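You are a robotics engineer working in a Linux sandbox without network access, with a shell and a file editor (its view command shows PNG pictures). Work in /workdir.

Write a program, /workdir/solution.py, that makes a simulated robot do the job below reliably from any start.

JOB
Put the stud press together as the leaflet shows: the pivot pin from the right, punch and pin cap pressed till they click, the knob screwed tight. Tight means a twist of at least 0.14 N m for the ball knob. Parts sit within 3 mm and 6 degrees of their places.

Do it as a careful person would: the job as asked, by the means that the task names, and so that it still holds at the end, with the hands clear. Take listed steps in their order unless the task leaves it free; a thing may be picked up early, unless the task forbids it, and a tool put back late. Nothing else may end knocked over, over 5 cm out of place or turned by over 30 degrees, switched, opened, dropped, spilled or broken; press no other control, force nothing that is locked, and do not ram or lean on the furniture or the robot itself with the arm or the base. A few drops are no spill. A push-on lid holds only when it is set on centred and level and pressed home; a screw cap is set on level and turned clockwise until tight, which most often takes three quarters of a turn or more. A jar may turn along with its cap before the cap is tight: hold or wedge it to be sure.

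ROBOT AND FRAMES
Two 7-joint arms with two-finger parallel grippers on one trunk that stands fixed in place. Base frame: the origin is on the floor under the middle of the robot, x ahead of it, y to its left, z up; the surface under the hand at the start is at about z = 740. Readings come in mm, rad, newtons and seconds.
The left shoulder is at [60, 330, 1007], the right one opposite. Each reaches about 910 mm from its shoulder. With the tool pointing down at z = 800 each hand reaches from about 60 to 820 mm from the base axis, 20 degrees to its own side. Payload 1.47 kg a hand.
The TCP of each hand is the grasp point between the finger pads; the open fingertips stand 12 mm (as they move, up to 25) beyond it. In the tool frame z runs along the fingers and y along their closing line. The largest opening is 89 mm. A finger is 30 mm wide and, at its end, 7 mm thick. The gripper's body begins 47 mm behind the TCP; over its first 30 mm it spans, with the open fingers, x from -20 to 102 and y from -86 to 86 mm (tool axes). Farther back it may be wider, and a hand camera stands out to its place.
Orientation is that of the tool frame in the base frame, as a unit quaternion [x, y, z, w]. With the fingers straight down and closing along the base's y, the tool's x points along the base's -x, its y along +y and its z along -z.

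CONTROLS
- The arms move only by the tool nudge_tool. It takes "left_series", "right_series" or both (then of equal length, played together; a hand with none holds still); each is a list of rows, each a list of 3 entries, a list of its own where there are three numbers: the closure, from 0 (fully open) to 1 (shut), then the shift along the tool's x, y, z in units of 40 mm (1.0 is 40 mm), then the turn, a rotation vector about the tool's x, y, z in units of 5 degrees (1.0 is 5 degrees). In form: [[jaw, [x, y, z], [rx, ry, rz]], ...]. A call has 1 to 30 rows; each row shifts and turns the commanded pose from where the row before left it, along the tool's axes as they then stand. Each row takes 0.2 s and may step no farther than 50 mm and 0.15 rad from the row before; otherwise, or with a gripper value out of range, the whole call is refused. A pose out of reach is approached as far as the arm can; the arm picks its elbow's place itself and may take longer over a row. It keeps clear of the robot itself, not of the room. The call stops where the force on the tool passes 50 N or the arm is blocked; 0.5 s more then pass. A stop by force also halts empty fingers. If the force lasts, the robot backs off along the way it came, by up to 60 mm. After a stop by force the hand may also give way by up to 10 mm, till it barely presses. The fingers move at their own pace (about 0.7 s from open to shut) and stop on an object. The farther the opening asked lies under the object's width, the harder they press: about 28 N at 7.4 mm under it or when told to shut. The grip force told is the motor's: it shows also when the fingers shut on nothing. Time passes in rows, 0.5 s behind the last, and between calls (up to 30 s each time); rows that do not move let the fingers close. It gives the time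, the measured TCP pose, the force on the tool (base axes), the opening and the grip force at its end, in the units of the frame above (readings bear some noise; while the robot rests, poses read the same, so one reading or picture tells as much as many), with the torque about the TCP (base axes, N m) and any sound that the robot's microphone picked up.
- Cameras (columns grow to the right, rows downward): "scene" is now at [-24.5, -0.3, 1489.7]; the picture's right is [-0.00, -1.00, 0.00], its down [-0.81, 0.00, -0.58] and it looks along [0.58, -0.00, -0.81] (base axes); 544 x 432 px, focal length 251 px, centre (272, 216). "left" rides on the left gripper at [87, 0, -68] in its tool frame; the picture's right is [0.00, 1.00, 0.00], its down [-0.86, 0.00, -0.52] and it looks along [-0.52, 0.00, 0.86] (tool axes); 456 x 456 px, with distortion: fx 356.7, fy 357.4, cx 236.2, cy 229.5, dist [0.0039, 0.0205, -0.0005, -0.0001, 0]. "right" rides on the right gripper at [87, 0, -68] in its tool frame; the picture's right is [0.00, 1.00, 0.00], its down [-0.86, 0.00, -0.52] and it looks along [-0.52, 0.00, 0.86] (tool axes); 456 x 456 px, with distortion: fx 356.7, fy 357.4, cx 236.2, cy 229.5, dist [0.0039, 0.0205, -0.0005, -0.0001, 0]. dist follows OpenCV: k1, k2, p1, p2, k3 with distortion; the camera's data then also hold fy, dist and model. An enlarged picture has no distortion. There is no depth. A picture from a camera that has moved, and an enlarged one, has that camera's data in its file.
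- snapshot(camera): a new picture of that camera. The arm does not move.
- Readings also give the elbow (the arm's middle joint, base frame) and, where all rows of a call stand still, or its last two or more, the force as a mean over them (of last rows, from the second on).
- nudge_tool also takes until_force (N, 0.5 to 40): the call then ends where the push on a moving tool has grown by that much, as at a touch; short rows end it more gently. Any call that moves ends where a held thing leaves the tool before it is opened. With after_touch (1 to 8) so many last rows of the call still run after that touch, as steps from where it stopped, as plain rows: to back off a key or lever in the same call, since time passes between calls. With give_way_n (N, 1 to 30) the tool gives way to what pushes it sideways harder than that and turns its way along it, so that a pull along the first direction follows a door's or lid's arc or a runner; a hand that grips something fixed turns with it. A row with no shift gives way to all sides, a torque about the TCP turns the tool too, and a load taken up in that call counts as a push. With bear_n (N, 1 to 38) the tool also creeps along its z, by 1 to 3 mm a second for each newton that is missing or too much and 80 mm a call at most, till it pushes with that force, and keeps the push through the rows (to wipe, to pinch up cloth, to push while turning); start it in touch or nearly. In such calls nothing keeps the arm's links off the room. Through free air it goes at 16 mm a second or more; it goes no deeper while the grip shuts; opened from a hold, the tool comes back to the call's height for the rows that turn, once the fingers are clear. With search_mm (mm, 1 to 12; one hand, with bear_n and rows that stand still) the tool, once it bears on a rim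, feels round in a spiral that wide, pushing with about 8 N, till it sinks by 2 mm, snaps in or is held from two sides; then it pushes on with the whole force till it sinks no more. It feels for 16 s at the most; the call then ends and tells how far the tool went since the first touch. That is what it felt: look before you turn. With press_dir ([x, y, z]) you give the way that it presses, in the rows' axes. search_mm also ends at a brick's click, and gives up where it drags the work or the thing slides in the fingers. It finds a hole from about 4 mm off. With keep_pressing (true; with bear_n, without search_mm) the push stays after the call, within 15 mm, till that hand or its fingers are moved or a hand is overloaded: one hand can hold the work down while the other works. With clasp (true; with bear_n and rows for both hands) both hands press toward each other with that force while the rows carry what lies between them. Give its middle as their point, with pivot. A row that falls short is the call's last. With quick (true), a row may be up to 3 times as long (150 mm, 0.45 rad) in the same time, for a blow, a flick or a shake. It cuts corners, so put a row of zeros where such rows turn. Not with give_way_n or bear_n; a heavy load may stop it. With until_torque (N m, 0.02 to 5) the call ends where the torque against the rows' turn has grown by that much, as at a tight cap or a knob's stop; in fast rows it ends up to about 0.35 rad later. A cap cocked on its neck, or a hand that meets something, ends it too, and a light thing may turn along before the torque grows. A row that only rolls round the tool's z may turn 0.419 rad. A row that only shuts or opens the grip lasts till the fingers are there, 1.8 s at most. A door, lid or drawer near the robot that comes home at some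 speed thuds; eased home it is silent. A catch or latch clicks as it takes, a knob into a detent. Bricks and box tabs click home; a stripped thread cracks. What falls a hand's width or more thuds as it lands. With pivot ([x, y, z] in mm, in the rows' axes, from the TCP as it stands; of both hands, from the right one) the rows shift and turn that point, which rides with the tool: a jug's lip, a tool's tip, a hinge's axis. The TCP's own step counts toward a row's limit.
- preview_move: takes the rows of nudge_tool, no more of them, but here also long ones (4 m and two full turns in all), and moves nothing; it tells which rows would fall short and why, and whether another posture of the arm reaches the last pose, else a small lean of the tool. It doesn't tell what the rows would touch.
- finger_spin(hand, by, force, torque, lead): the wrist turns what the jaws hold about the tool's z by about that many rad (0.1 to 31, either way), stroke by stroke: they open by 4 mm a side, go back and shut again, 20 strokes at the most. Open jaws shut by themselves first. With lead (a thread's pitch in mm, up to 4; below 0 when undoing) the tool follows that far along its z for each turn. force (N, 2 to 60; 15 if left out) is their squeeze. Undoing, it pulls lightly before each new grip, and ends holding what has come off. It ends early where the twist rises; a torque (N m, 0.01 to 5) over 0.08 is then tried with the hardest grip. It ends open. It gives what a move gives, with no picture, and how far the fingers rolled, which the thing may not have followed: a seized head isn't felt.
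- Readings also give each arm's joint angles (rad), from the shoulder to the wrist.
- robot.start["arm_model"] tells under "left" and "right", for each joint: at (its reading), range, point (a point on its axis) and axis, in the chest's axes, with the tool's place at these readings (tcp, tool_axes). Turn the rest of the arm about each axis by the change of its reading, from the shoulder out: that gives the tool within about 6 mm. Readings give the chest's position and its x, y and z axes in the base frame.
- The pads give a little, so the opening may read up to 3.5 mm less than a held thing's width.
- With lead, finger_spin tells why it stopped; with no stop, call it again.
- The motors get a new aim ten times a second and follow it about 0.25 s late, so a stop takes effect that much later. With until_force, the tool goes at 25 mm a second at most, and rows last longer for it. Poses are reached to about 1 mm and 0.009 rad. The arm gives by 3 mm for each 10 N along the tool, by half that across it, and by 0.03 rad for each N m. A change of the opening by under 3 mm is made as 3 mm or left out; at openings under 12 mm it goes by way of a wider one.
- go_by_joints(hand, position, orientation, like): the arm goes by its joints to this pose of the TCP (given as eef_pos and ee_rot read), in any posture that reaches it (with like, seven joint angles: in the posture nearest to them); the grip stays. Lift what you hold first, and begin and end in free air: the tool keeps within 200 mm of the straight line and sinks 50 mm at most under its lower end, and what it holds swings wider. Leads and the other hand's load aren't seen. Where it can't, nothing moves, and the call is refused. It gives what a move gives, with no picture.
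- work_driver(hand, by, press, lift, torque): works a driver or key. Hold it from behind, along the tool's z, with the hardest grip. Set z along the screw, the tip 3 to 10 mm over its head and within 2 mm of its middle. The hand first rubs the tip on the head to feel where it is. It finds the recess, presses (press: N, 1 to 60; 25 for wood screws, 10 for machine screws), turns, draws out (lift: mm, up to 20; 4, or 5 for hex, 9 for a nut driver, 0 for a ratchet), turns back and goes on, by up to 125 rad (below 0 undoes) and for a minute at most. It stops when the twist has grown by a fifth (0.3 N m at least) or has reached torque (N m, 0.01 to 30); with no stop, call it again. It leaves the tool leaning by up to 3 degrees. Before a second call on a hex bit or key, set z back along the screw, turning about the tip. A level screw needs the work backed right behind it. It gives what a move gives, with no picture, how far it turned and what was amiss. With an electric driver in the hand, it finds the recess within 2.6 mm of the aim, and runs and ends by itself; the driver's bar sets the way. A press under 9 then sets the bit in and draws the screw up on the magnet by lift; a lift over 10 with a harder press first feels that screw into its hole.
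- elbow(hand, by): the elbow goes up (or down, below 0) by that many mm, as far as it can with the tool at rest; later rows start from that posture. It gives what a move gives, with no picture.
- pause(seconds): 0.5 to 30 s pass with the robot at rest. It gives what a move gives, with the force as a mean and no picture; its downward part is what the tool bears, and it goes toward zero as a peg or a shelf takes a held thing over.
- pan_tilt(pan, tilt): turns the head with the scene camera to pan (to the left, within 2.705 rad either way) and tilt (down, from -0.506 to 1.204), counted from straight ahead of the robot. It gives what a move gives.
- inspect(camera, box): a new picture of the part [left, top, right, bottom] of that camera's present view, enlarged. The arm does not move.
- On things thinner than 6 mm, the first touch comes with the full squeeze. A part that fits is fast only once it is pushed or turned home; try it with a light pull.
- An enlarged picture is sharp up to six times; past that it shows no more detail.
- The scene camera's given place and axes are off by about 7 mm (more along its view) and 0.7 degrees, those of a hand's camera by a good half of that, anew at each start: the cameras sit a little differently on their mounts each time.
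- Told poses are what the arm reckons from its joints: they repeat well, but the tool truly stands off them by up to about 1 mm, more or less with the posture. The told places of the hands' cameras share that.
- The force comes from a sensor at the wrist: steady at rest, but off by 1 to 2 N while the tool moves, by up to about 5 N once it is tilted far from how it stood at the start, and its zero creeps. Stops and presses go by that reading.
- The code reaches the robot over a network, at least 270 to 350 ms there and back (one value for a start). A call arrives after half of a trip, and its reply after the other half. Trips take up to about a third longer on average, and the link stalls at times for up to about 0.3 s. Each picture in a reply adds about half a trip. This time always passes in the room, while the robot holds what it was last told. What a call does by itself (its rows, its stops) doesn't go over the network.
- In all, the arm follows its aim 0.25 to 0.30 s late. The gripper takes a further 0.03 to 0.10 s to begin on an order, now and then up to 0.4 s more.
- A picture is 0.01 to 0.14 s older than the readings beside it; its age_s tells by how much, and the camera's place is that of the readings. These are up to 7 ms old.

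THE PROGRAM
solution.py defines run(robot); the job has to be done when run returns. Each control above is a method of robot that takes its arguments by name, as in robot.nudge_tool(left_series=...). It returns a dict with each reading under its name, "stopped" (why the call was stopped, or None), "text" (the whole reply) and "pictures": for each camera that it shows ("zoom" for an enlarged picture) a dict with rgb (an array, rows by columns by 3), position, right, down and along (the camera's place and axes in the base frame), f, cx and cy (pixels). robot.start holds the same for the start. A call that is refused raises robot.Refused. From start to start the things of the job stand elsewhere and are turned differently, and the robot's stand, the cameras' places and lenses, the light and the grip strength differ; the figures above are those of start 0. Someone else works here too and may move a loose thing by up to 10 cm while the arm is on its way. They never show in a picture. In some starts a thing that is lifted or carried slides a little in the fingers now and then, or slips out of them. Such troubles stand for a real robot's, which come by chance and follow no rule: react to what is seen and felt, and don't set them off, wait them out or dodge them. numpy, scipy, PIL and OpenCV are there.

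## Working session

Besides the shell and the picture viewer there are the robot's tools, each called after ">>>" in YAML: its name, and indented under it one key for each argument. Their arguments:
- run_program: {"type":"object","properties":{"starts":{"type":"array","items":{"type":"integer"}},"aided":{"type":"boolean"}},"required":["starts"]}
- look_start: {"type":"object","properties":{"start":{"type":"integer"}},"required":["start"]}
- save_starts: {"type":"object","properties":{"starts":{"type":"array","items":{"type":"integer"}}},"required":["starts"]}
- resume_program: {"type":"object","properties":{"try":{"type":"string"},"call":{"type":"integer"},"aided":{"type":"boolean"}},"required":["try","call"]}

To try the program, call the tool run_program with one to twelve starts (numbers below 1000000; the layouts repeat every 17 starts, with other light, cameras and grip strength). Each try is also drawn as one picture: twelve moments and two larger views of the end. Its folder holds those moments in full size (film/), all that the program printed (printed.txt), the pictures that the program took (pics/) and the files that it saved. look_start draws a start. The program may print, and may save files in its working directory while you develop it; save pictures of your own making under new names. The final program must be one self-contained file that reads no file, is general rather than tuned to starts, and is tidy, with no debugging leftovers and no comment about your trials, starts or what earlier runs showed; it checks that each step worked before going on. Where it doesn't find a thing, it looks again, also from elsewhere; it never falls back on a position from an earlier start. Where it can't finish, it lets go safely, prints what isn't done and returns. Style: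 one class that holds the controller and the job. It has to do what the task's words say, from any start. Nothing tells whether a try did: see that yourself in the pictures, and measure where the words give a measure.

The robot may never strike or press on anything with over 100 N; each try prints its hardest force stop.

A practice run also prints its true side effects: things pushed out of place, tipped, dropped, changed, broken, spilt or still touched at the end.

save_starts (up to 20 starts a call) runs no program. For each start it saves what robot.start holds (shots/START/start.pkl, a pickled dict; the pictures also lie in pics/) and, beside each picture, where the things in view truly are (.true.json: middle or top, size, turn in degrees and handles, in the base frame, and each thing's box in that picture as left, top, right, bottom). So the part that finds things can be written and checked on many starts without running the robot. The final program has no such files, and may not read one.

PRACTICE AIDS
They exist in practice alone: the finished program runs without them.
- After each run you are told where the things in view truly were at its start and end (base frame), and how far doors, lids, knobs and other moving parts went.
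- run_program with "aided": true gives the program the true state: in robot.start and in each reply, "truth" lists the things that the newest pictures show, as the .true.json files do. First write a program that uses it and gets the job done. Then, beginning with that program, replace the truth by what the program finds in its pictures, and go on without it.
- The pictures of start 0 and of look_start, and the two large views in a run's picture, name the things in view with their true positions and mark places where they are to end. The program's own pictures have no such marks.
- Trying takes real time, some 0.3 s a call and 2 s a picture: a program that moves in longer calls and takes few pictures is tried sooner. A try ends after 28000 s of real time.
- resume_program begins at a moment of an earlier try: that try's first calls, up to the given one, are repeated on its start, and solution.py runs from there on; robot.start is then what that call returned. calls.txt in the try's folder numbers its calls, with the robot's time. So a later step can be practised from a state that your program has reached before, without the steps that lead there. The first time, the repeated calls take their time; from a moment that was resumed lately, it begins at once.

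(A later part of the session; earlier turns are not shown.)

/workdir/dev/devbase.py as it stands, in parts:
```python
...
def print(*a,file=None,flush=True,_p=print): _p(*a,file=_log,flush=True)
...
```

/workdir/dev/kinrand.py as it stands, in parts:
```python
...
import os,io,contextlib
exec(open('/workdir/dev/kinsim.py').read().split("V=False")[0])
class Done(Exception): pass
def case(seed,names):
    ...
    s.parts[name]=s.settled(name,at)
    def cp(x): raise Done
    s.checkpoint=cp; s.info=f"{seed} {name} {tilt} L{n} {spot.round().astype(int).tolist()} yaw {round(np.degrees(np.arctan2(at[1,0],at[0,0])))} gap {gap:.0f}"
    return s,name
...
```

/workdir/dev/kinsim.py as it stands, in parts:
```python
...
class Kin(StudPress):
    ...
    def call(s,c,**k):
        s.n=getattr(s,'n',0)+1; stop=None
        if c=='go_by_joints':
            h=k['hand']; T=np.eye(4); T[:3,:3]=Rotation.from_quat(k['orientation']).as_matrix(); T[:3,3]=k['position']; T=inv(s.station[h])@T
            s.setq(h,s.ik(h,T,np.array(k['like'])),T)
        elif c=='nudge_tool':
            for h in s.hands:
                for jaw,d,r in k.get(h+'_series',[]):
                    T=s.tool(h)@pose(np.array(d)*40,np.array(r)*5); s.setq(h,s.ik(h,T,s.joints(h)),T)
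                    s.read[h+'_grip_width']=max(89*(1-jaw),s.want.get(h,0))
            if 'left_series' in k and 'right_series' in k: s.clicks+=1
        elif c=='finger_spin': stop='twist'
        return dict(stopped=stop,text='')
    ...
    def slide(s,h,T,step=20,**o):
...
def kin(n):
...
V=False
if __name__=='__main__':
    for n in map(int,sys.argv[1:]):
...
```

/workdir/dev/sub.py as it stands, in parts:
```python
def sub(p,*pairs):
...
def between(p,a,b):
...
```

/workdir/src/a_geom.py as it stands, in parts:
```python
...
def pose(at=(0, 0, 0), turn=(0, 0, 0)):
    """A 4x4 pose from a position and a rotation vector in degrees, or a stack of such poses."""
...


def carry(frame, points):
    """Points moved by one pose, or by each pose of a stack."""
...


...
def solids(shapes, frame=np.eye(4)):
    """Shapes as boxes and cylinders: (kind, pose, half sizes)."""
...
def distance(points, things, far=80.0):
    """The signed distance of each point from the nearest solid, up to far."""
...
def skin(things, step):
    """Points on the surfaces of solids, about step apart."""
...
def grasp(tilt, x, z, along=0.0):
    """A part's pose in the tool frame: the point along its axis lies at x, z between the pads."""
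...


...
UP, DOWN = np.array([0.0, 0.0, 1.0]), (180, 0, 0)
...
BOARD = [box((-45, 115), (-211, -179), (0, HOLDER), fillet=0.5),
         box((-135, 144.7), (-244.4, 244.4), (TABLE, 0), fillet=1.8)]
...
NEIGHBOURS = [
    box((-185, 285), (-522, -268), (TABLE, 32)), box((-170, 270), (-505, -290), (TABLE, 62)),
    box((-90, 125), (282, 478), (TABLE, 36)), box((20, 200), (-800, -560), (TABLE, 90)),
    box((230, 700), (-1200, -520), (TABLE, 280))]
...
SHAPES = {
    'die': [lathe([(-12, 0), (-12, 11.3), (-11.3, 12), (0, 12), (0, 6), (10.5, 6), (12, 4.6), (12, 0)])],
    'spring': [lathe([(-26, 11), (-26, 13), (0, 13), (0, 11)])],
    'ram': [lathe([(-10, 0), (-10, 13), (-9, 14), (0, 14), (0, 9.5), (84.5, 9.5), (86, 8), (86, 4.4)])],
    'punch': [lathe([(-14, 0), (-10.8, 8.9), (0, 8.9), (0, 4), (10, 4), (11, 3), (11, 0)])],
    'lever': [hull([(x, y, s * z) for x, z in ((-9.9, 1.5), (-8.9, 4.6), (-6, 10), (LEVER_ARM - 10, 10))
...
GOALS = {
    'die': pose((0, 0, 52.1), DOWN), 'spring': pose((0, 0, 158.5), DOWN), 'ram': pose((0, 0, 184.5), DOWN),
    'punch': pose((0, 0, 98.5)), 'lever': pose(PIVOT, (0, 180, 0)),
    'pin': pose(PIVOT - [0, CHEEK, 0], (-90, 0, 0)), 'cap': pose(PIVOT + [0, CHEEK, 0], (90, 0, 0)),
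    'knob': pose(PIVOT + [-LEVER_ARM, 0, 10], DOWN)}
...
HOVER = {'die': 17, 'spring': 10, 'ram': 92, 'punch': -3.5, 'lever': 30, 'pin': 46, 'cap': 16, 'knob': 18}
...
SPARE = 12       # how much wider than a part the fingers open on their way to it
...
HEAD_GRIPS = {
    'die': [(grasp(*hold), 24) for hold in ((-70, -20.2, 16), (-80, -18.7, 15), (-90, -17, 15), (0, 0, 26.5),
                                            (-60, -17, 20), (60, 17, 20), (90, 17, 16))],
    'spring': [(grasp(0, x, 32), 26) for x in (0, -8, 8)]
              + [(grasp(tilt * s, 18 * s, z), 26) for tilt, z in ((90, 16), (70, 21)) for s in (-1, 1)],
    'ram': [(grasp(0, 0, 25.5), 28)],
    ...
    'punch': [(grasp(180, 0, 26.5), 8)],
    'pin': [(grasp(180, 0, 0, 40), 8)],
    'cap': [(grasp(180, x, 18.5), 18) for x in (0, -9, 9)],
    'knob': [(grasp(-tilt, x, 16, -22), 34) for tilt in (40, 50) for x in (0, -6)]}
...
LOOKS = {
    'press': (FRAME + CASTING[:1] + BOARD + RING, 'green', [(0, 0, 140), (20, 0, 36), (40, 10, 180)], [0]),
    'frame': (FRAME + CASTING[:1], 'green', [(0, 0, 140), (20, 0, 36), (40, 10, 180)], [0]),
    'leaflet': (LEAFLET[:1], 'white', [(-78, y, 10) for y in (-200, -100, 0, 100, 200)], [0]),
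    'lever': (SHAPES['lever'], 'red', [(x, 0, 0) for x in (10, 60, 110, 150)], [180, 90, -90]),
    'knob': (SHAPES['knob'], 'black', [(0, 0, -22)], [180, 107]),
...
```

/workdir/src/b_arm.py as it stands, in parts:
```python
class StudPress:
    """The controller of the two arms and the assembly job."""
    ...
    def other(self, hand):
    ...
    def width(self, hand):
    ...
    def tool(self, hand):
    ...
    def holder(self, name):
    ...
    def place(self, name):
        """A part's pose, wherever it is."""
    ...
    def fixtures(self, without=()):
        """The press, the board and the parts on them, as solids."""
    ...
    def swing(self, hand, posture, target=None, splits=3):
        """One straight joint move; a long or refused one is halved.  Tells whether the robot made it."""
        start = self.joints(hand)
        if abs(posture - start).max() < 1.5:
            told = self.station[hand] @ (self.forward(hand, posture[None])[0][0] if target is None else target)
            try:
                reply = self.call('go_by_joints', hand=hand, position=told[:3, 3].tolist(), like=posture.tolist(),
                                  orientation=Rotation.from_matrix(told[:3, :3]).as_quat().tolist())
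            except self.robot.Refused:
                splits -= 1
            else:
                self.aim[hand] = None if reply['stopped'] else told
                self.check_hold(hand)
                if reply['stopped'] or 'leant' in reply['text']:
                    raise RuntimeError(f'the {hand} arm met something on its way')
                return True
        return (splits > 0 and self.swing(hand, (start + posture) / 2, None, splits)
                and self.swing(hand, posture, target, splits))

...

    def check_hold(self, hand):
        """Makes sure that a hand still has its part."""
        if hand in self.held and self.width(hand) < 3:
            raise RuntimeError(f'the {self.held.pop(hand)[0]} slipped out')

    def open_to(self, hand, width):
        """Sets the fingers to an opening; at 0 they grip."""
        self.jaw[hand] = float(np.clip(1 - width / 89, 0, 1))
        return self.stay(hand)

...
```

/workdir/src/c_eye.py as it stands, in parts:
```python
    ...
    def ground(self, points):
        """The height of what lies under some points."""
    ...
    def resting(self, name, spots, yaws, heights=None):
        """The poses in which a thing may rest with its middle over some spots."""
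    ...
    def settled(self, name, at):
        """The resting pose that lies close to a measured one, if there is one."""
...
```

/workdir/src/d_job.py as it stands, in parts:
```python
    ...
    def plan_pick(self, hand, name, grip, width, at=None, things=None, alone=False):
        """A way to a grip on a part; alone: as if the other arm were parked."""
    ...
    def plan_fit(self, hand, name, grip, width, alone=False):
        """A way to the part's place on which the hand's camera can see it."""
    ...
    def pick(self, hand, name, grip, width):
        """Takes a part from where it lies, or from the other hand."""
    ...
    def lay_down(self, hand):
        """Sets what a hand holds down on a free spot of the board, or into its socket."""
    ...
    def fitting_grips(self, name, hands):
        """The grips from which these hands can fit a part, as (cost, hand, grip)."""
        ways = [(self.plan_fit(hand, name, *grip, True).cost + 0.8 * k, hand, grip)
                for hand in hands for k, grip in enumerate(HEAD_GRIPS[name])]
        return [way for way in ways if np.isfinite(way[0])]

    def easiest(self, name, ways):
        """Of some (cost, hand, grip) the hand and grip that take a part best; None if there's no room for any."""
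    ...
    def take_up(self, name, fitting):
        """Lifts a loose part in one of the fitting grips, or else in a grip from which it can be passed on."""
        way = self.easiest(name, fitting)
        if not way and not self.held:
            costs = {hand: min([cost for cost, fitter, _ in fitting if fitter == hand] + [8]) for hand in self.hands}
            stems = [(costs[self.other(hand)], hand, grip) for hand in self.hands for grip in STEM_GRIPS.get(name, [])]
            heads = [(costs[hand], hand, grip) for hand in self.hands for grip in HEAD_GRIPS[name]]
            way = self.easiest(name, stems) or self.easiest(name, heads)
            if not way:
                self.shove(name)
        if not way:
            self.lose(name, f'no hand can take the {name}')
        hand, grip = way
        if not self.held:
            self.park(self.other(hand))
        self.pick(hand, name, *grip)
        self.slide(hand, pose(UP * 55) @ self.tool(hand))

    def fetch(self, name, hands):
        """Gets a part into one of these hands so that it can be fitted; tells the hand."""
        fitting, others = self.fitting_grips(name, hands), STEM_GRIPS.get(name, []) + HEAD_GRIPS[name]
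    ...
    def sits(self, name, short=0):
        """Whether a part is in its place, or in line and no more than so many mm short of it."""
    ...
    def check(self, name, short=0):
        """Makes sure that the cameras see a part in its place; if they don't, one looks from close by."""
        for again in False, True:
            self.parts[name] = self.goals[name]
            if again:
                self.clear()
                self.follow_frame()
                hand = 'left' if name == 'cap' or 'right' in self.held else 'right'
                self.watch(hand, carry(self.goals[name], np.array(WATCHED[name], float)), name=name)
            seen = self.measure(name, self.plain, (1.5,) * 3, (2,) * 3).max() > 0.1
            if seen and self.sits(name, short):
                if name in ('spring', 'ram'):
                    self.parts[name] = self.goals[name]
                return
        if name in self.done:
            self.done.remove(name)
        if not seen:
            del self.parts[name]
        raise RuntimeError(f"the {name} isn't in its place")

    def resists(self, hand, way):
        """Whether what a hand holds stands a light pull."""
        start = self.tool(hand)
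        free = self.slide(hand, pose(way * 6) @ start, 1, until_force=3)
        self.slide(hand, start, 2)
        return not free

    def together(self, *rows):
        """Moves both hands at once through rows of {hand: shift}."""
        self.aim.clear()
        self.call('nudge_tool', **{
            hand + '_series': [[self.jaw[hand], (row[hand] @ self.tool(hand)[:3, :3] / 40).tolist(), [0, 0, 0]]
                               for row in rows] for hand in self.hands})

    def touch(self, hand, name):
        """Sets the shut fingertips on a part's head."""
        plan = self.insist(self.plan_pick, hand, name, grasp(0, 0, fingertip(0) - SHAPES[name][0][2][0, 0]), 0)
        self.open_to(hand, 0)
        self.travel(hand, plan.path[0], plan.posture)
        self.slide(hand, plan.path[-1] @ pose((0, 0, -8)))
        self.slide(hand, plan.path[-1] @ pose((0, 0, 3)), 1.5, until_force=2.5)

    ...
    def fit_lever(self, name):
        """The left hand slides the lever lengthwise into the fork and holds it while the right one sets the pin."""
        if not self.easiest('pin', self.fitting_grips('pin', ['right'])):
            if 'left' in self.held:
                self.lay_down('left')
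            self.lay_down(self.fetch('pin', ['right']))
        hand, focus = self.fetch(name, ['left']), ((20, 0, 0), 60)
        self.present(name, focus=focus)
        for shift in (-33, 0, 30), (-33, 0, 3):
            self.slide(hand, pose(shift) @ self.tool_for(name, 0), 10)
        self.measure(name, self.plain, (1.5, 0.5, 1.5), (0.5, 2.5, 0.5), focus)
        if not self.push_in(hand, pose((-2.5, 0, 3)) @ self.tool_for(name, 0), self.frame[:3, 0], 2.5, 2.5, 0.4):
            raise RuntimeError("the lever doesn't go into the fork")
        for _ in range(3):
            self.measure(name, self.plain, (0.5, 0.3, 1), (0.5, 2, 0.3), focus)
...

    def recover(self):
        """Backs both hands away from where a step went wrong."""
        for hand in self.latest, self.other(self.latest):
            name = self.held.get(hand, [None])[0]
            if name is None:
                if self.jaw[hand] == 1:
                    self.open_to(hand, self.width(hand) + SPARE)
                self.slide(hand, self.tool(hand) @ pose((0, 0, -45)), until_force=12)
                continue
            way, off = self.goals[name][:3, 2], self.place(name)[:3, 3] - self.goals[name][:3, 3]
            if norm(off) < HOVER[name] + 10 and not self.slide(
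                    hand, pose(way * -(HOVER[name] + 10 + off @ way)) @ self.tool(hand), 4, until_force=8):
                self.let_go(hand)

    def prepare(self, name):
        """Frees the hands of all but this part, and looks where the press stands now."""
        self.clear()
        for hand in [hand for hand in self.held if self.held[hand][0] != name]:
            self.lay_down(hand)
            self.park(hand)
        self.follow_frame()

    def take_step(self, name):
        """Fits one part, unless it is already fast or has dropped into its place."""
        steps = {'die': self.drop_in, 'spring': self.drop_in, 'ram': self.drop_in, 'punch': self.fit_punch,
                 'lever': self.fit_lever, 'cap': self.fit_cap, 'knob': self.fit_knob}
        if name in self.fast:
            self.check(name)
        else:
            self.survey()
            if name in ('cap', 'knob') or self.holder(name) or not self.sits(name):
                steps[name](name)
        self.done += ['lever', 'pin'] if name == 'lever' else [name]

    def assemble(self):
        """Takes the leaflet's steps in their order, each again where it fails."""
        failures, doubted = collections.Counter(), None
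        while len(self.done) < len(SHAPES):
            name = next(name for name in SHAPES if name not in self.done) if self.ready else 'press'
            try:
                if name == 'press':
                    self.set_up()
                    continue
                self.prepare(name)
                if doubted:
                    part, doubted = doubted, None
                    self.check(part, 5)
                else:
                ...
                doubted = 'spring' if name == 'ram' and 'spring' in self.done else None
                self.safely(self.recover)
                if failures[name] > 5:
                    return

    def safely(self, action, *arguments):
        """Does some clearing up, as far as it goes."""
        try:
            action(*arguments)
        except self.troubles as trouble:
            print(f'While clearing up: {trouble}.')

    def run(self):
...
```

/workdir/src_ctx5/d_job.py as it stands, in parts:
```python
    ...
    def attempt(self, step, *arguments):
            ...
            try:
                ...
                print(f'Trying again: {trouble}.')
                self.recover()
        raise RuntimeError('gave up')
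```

```bash
cd /workdir && cat > /tmp/ed5.py <<'EOF'
exec(open('dev/sub.py').read())
sub('src/a_geom.py',
('''    'pin': [(grasp(180, 0, 0, 40), 8)],
''','''    'pin': [(grasp(180, 0, 0, 40), 8), (grasp(80, 0, 20.2, 24), 8), (grasp(-80, 0, 20.2, 24), 8)],
'''))
sub('src/b_arm.py',
('''                self.check_hold(hand)
                if reply['stopped'] or''','''                self.check_holds()
                if reply['stopped'] or'''),
('''        self.check_hold(hand)
        return reply''','''        self.check_holds()
        return reply'''),
(between('src/b_arm.py',"    def check_hold(self, hand):","    def open_to("),
'''    def check_holds(self):
        """Makes sure that the hands still have their parts."""
        for hand in self.hands:
            if hand in self.held and self.width(hand) < 3:
                raise RuntimeError(f'the {self.held.pop(hand)[0]} slipped out')

'''))
sub('src/d_job.py',
('''        ways = [(self.plan_fit(hand, name, *grip, True).cost + 0.8 * k, hand, grip)
                for hand in hands for k, grip in enumerate(HEAD_GRIPS[name])]
''','''        grips = HEAD_GRIPS[name][:1 if name == 'pin' else None]  # the hand on the lever leaves room for no other
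        ways = [(self.plan_fit(hand, name, *grip, True).cost + 0.8 * k, hand, grip)
                for hand in hands for k, grip in enumerate(grips)]
'''),
('''            heads = [(costs[hand], hand, grip) for hand in self.hands for grip in HEAD_GRIPS[name]]
            way = self.easiest(name, stems) or self.easiest(name, heads)
''','''            heads = [(costs[hand] + 4, hand, grip) for hand in self.hands for grip in HEAD_GRIPS[name]]
            way = self.easiest(name, stems + heads)
'''),
('''        self.pick(hand, name, *grip)
        self.slide(hand, pose(UP * 55) @ self.tool(hand))
''','''        self.pick(hand, name, *grip)
        if not self.slide(hand, pose(UP * 55) @ self.tool(hand), until_force=12):
            self.let_go(hand)
            self.lose(name, f'the {name} is stuck')
'''),
('''        """Sets the shut fingertips on a part's head."""
''','''        """Sets the shut fingertips on a part's head and takes the part as far home as it goes freely."""
        short = max((self.goals[name] - self.parts[name])[:3, 3] @ self.goals[name][:3, 2], 0)
'''),
('''pose((0, 0, 3)), 1.5, until_force=2.5)''','''pose((0, 0, short + 3)), 1.5, until_force=2.5)'''),
('''        if not self.easiest('pin', self.fitting_grips('pin', ['right'])):
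            if 'left' in self.held:
                self.lay_down('left')
            self.lay_down(self.fetch('pin', ['right']))
''','''        if self.plan_pick('right', 'pin', *HEAD_GRIPS['pin'][0]).path is None:  # it goes back into its socket first
            for hand in list(self.held):
                self.lay_down(hand)
            self.lay_down(self.fetch('pin', ['right']))
'''),
(between('src/d_job.py',"    def recover(self):","    def prepare(self, name):"),
'''    def back_off(self, hand):
        """Takes a hand away from where a step went wrong; a part that is stuck in the press stays there."""
        if hand not in self.held:
            if self.jaw[hand] == 1:
                self.open_to(hand, self.width(hand) + SPARE)
            self.slide(hand, self.tool(hand) @ pose((0, 0, -45)), until_force=12)
            return
        name = self.held[hand][0]
        way, off = self.goals[name][:3, 2], self.place(name)[:3, 3] - self.goals[name][:3, 3]
        if norm(off) < HOVER[name] + 10:
            out = pose(way * -(HOVER[name] + 10 + off @ way)) @ self.tool(hand)
            if not self.slide(hand, out, 4, until_force=8):
                self.let_go(hand)

    def recover(self):
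        """Backs both hands off, the one that came last first."""
        for hand in self.latest, self.other(self.latest):
            if not self.safely(self.back_off, hand):  # a part has slipped meanwhile
                self.safely(self.back_off, hand)

'''),
(between('src/d_job.py',"    def take_step(self, name):","    def assemble(self):"),
'''    def is_in(self, name):
        """Whether a part has got into its place in an earlier attempt."""
        if name in self.fast:
            return True
        self.survey()
        return (name not in ('cap', 'knob') and not self.held and self.sits(name)
                and (name != 'lever' or self.sits('pin', 28)))

    def take_step(self, name):
        """Fits one part; one that is already in its place is only checked."""
        steps = {'die': self.drop_in, 'spring': self.drop_in, 'ram': self.drop_in, 'punch': self.fit_punch,
                 'lever': self.fit_lever, 'cap': self.fit_cap, 'knob': self.fit_knob}
        if self.is_in(name):
            self.check(name)
        else:
            steps[name](name)
        self.done += ['lever', 'pin'] if name == 'lever' else [name]

'''),
('''                self.safely(self.recover)
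                if failures[name] > 5:''','''                self.recover()
                if failures[name] > 7:'''),
('''        """Does some clearing up, as far as it goes."""
        try:
            action(*arguments)
        except self.troubles as trouble:
            print(f'While clearing up: {trouble}.')
''','''        """Does some clearing up, as far as it goes; tells whether all went well."""
        try:
            action(*arguments)
        except self.troubles as trouble:
            print(f'While clearing up: {trouble}.')
            return False
        return True
'''))
sub('dev/kinrand.py',('''    def cp(x): raise Done
    s.checkpoint=cp;''','''    ts=s.take_step
    def cp(x): ts(x); raise Done
    s.take_step=cp;'''))
EOF
python3 /tmp/ed5.py; cat > dev/kinslip.py <<'EOF'
# slips at random moments (logic test):  kinslip.py seed[,seed] secs [steps]
import os,io,contextlib,traceback
exec(open('/workdir/dev/kinsim.py').read().split("V=False")[0])
class Done(Exception): pass
class Slip(Kin):
    armed=0; fallen=None
    def land(s,name,xy):
        r=s.dice
        for _ in range(5000):
            a,d=r.uniform(0,6.3),r.uniform(0,130); spot=xy+d*np.array([np.cos(a),np.sin(a)])
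            if not(-215<spot[0]<220 and -250<spot[1]<260): xy=xy*0.99; continue
            rests=s.resting(name,spot[None],[r.uniform(0,360)]); k=r.integers(len(rests)); at=rests[k].astype(float)
            if name=='ram' and LOOKS[name][3][k] in(65,45,180): continue
            P=carry(at,skin(solids(SHAPES[name]),4)); old=s.parts.pop(name,None)
            obst=[t for t in s.fixtures() if t[2][1]<200]+solids(NEIGHBOURS+s.leaflet)
            if old is not None: s.parts[name]=old
            if distance(P,obst).min()>float(os.environ.get('GAP',2)) and distance(P,solids(BOARD)).min()>-0.6: break
        s.fallen[name]=s.settled(name,at); s.picks.append(f'[{name} {LOOKS[name][3][k]} {spot.round().astype(int).tolist()}]')
    def call(s,c,**k):
        r=super().call(c,**k)
        for h in list(s.held):
            name=s.held[h][0]
            if s.armed and s.want.get(h) and c in('go_by_joints','nudge_tool') and name not in s.done and norm((s.place(name)-s.goals[name])[:3,3])>25 and s.place(name)[2,3]>40 and sum(bool(w) for x,w in s.want.items() if x not in s.held)==0 and s.dice.random()<s.p:
                s.armed-=1; s.want={**s.want,h:0}; s.read[h+'_grip_width']=0; s.land(name,s.place(name)[:2,3]); r['stopped']='left the tool'
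        return r
    def let_go(s,h,back=50):
        name=s.held[h][0]; at=s.place(name); taken=s.want.get(s.other(h)) and s.other(h) not in s.held
        low=carry(at,skin(solids(SHAPES[name]),6)); aloft=(low[:,2]-s.ground(low[:,:2])).min()>8
        super().let_go(h,back)
        if not taken and (aloft and not s.sits(name,5) or name=='lever' and aloft and not s.sits('pin',28)): s.picks.append('!DROP!'); s.land(name,at[:2,3])
    def measure(s,name,*a,**k): return np.zeros(1) if name in s.fallen else np.ones(1)
    def check(s,name,short=0):
        if name in s.fallen: s.parts.pop(name,None); raise RuntimeError(f"the {name} isn't in its place")
        s.parts[name]=s.goals[name]
    def lose(s,name,t):
        if name in s.parts and name not in s.fallen: s.fallen[name]=s.parts[name]
        StudPress.lose(s,name,t)
    def survey(s):
        for n in list(s.fallen):
            if n not in s.parts:
                if not s.holder(n): s.parts[n]=s.fallen[n]
                del s.fallen[n]
        assert len(s.parts)+len(s.held)==8,(s.parts.keys(),s.held.keys())
    def take_step(s,name):
        StudPress.take_step(s,name)
        if name==s.last: raise Done
Kin=Slip
def case(seed,names):
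    rng=np.random.default_rng(seed); ORDER=[n for n in SHAPES if n!='pin']; n=rng.integers(17); name=rng.choice(names or ORDER)
    s=kin(n); s.fallen={}; s.dice=rng; s.last=name; s.armed=int(rng.integers(1,4)); s.p={'lever':0.07,'punch':0.04,'ram':0.07}.get(name,0.15)
    for k in list(SHAPES)[:list(SHAPES).index(name)]: s.parts[k]=GOALS[k]; s.done.append(k)
    s.info=f'{seed} {name} L{n}'; return s
if __name__=='__main__':
    todo=[int(x) for x in sys.argv[1].split(',') if x]; seed=todo[0]; t0=time.time()
    while time.time()-t0<float(sys.argv[2]):
        if ',' in sys.argv[1]:
            if not todo: break
            seed=todo.pop(0)
        s=case(seed,sys.argv[3:]); seed+=1; t=time.time(); o=io.StringIO()
        try:
            with contextlib.redirect_stdout(o): s.assemble(); r='FAIL'
        except Done: r='ok'
        except Exception: r='CRASH'; traceback.print_exc()
        msg=[l.strip().split(': ')[-1] for l in o.getvalue().split('\n') if l and 'slipped' not in l and 'stands a' not in l]
        print(r,s.info,''.join(s.picks)[:170],round(time.time()-t),dict(collections.Counter(msg)) or '',flush=True)
EOF
awk 'length > 120 {print FILENAME": "FNR": "length}' src/*.py; export OMP_NUM_THREADS=1; (timeout 570 python3 dev/kinslip.py 1 450 lever > /tmp/k1.txt 2>&1 &); timeout 570 python3 dev/kinslip.py 1000 450 > /tmp/k2.txt 2>&1; sleep 30; cut -c1-300 /tmp/k1.txt /tmp/k2.txt
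```

```text
ok 1 lever L8 l0[lever 180 [142, 69]]>[0, 100]l0r0[pin 100 [31, -126]]v[-71, 109]l6r0v[90, -195]l0r0 16 {'no hand can take the lever.': 1}
ok 2 lever L14 l0[lever -90 [15, -93]]l7r4l6r0 8 
ok 3 lever L13 l0r0[pin 100 [-15, -78]]v[-108, -125]l6r0v[90, -195]l0r0 12 
ok 4 lever L12 l0r0 4 
ok 5 lever L11 l0[lever 90 [159, -45]]l6[lever -90 [6, -85]]l7r4[lever 90 [-131, -58]]l8r0 11 
ok 6 lever L7 l0[lever -90 [80, -105]]l9r0l8r0 7 
ok 7 lever L16 l0[lever 90 [90, -94]]l6[lever 180 [69, 73]]>[-48, 13]l0r0 9 {'no hand can take the lever.': 1}
ok 8 lever L12 l0r0 3 
ok 9 lever L7 l0[lever 90 [61, -77]]>[-72, -19]l6[lever 180 [130, 68]]l2r0[pin 0 [-9, -95]]v[-82, 200]l5r0v[90, -195]l0r0 18 {'no hand can take the lever.': 1}
ok 10 lever L13 l0r0 3 
ok 11 lever L2 l2[lever 180 [60, -84]]l2r0 5 
ok 12 lever L10 l0[lever -90 [1, -123]]l7r4l6r0 8 
FAIL 13 lever L15 l0[lever -90 [59, 88]]l9r1l8r0[pin 100 [210, -231]][lever 180 [89, 257]]r3l6r0v[90, -195] 17 {'no room to lay the lever down.': 4, 'no hand can take the lever.': 2}
ok 14 lever L2 l2r0[pin 100 [36, -154]][lever 90 [-209, 246]]>[72, 19]l7[pin 100 [103, -124]]l6r0v[90, -195]l6r8l0r0 17 {'no hand can take the pin.': 1, 'the left hand finds no room for the lever.': 1}
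ok 15 lever L15 l0[lever -90 [57, -111]]l9r0l8[lever -90 [35, 141]]l9r0l8[lever 90 [-213, 125]]l6r0 12 
ok 16 lever L9 l0[lever 180 [117, -78]]l4r0 5 
FAIL 17 lever L12 l0[lever 90 [94, 85]]l8r0[pin 0 [112, -140]][lever -90 [-176, 54]]r5l1r6l0 15 {'no room to lay the pin down.': 5}
ok 18 lever L15 l0r0[pin 0 [32, -148]][lever 90 [-13, -102]]l5r0v[90, -195]l6r0 12 
FAIL 19 lever L10 l0[lever -90 [-34, -96]]l7r4l6r0[pin 0 [47, -81]] 9 {'no room to lay the lever down.': 6}
ok 20 lever L15 l0r0[pin 0 [21, -70]]v[-108, -125]>[25, 0]>[-25, 0]>[-25, 0]>[48, -13]l5r0v[90, -195]l0r0 21 {'no hand can take the pin.': 4}
ok 21 lever L5 l2r0[pin 0 [15, -89]][lever 180 [-167, -114]]l5r0[pin 100 [112, -151]]l7r0v[90, -195]l0r0 16 
ok 22 lever L13 l0[lever 90 [159, 20]]>[13, -48]l6r0 7 {'no hand can take the lever.': 1}
ok 23 lever L0 l0r0[pin 0 [-17, -113]]v[82, -150]l5r0v[90, -195]>[72, 19]l2[lever 180 [-43, -93]]l0[lever 90 [23, -124]]l6r0 17 {'no hand can take the lever.': 1}
FAIL 24 lever L6 l0r0[pin 0 [54, -238]]v[-108, -100]r5l1r6l0 15 {'no room to lay the pin down.': 7}
ok 25 lever L8 l0[lever 90 [18, -96]]l6r0 5 
ok 26 lever L14 l0[lever -90 [46, -117]]l7r5l6[lever 90 [14, -102]]l6r0 10 
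ok 27 lever L0 l0[lever -90 [105, -104]]l9[lever -90 [-3, 120]]l7[lever -90 [-17, 112]]l7r4l6r0 11 {'IK MISS left [  49. -100.  320.]': 1, 'IK MISS left [  49. -100.  335.]': 1, 'IK MISS left [  49. -100.  350.]': 1}
FAIL 28 lever L11 l0[lever 180 [83, -96]]l0[lever 90 [-6, 81]]>[25, 0]>[25, 0]>[-72, 19]l6r0[pin 0 [-86, -83]] 12 {'no hand can take the lever.': 3, 'no room to lay the lever down.': 2}
ok 29 lever L15 l0[lever 180 [58, -78]]l5r0 6 
ok 30 lever L1 l0r0 4 
FAIL 31 lever L9 l0[lever 180 [112, -108]]l0[lever 180 [103, -97]]l0[lever -90 [-17, -127]]l7r0v[90, -195]r0v[90, -195]r0v[90, -195]r0v[90, -195]r0 23 {'the right hand finds no room for the pin.': 5}
FAIL 32 lever L14 l0r0[pin 0 [115, -85]]v[-108, -100]r5l1r6l0 17 {'no room to lay the pin down.': 7}
FAIL 33 lever L14 l0r0[pin 100 [124, -166]][lever 90 [82, -110]] 11 {'no hand can take the pin.': 6}
ok 34 lever L1 l0r0 3 
ok 35 lever L1 l0[lever 180 [15, -87]]l0[lever 180 [53, 90]]l0r0 8 
ok 36 lever L6 l0r0 3 
ok 37 lever L2 l2[lever 90 [62, -93]]l6r0[pin 0 [67, -129]][lever 90 [-173, 253]]l5r0v[90, -195]l8r0 13 
ok 38 lever L4 l0[lever 180 [25, -113]]l0[lever -90 [108, -157]]>[-72, 19]l9r0v[90, -195]r0v[90, -195]r0l8r0 17 {'no hand can take the lever.': 1, 'the right hand finds no room for the pin.': 2}
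ok 39 lever L16 l0r0 4 
ok 40 lever L9 l0[lever 180 [-5, -112]]l0[lever -90 [-12, 112]]l7[lever -90 [-177, 157]]r9l0r0 9 
ok 41 lever L11 l0r0[pin 100 [40, -81]]v[-96, 109]r2l5r0v[90, -195]l0[lever -90 [-71, 98]]l7r4l6r0 20 
ok 42 lever L1 l0r0[pin 100 [77, -137]][lever -90 [134, 67]]l6r0v[90, -195]>[-22, 12]l9r0[lever -90 [-167, 49]]l7r4l6r0 19 {'no hand can take the lever.': 1}
FAIL 1000 punch L3 r1l5r0l0!DROP![punch 90 [-17, -110]] 11 {"the punch isn't in its place.": 8}
ok 1001 lever L15 l0r0[pin 0 [41, -74]][lever -90 [-85, 251]]l5[pin 100 [-38, -99]]l6r0v[90, -195]l9r0l8r0 18 
ok 1002 ram L10 l1r0[ram 0 [-27, -74]]r1l0[ram 0 [-75, 77]]l1[ram 0 [-166, 2]]l1r0 18 
ok 1003 spring L5 l1 4 
ok 1004 die L12 l0[die 0 [-79, -140]]r7l0 6 
ok 1005 die L7 r0 3 
ok 1006 ram L8 r2l0 4 
ok 1007 die L0 l0 3 
ok 1008 spring L6 l1[spring 180 [-11, 104]]l1[spring 180 [-92, 73]]r1 9 
ok 1009 die L12 l0[die 0 [-41, -90]]r7[die 0 [40, 104]]l7r0 10 
ok 1010 die L11 l0[die 90 [11, -74]]>[24, -6]>[25, 0]>[75, 0]r6[die 90 [-49, 148]]>[25, -43]r6l7r0[die 120 [-15, -160]]r4l7r0 44 {'no hand can take the die.': 4}
ok 1011 spring L4 r1[spring 180 [10, -86]]l0 6 
ok 1012 ram L12 r2l0 4 
ok 1013 cap L2 l0 5 
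FAIL 1014 punch L10 r1l5r0l0!DROP![punch 115 [-25, 89]] 11 {"the punch isn't in its place.": 8}
ok 1015 ram L9 l3[ram 0 [54, 84]]r1l0 8 
ok 1016 spring L10 l1 3 
ok 1017 knob L16 l0[knob 107 [-196, 39]]l5v[-75, 125]l0[knob 180 [-159, 20]]l6v[-25, 125]l0 11 
ok 1018 lever L15 l0r0[pin 100 [15, -108]]v[-58, 175]l7r0v[90, -195]l0r0 11 
ok 1019 spring L5 l1[spring 180 [-14, -125]]r1 7 
ok 1020 lever L14 l0r0[pin 100 [92, -153]]v[-108, -100]r6l1r5l1v[-3, 119]l7r0v[90, -195]l0[lever 180 [131, 87]]l0r0 24 
ok 1021 ram L2 l1r0[ram 93 [-18, 87]]r5l0[ram 0 [-6, 85]]r1l0 15 
ok 1022 die L14 l0[die 0 [-76, 79]]r7l0[die 120 [-126, 23]]>[0, 75]l0 11 {'no hand can take the die.': 1}
ok 1023 ram L4 l1r0 6 
ok 1024 ram L9 l3[ram 0 [-123, 60]]r1[ram 0 [-70, 135]]r1l0[ram 0 [-37, -82]]r1l0 15 
ok 1025 cap L12 l0[cap 0 [67, 79]]r13l0 18 
ok 1026 spring L10 l1[spring 180 [46, 230]]l1[spring 180 [33, 227]]l1 9 
ok 1027 die L10 r0[die 90 [-153, -27]]>[-26, 97]r2l7r0 15 {'no hand can take the die.': 1}
ok 1028 cap L9 l0 6 
ok 1029 cap L9 l0[cap 90 [-28, 202]]l10 8 
ok 1030 spring L6 l1[spring 180 [15, 107]]l1 8 
ok 1031 lever L15 l0[lever -90 [-26, -108]]l7[lever 180 [-122, -88]]l0r0[pin 100 [7, -155]]v[-108, -100]l7r0v[90, -195]l0r0 16 
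ok 1032 knob L7 l0[knob 180 [-127, 97]]l0[knob 180 [-180, -7]]r4v[-25, -100]r0 10 
ok 1033 cap L10 l0 5 
FAIL 1034 knob L10 l0[knob 107 [15, 123]]>[-18, -18]>[-24, -6]>[24, 6]>[-24, -6]>[24, 6]>[-24, -6]>[24, 6] 20 {'no hand can take the knob.': 7}
ok 1035 ram L3 l2[ram 0 [-20, 84]]l1[ram 0 [-169, -12]]r1l0[ram 0 [-60, -109]]r1l0 16 
ok 1036 ram L6 l1[ram 0 [123, 197]]l1r0 9 
ok 1037 ram L6 l1r0 5 
ok 1038 ram L7 l1r0 5 
ok 1039 knob L8 r0 3 
ok 1040 cap L5 l0 6 
ok 1041 knob L14 l0 3 
ok 1042 ram L12 r2l0[ram 93 [13, 115]]l5r0 9 
ok 1043 spring L11 l1[spring 180 [-7, 91]]l0 7 
ok 1044 die L4 r0[die 120 [71, -240]]>[25, 0]>[25, 0]>[22, 13]r0[die 0 [-76, -75]]l7[die 120 [-25, -70]]>[-100, 0]r0 20 {'no hand can take the die.': 4}
```

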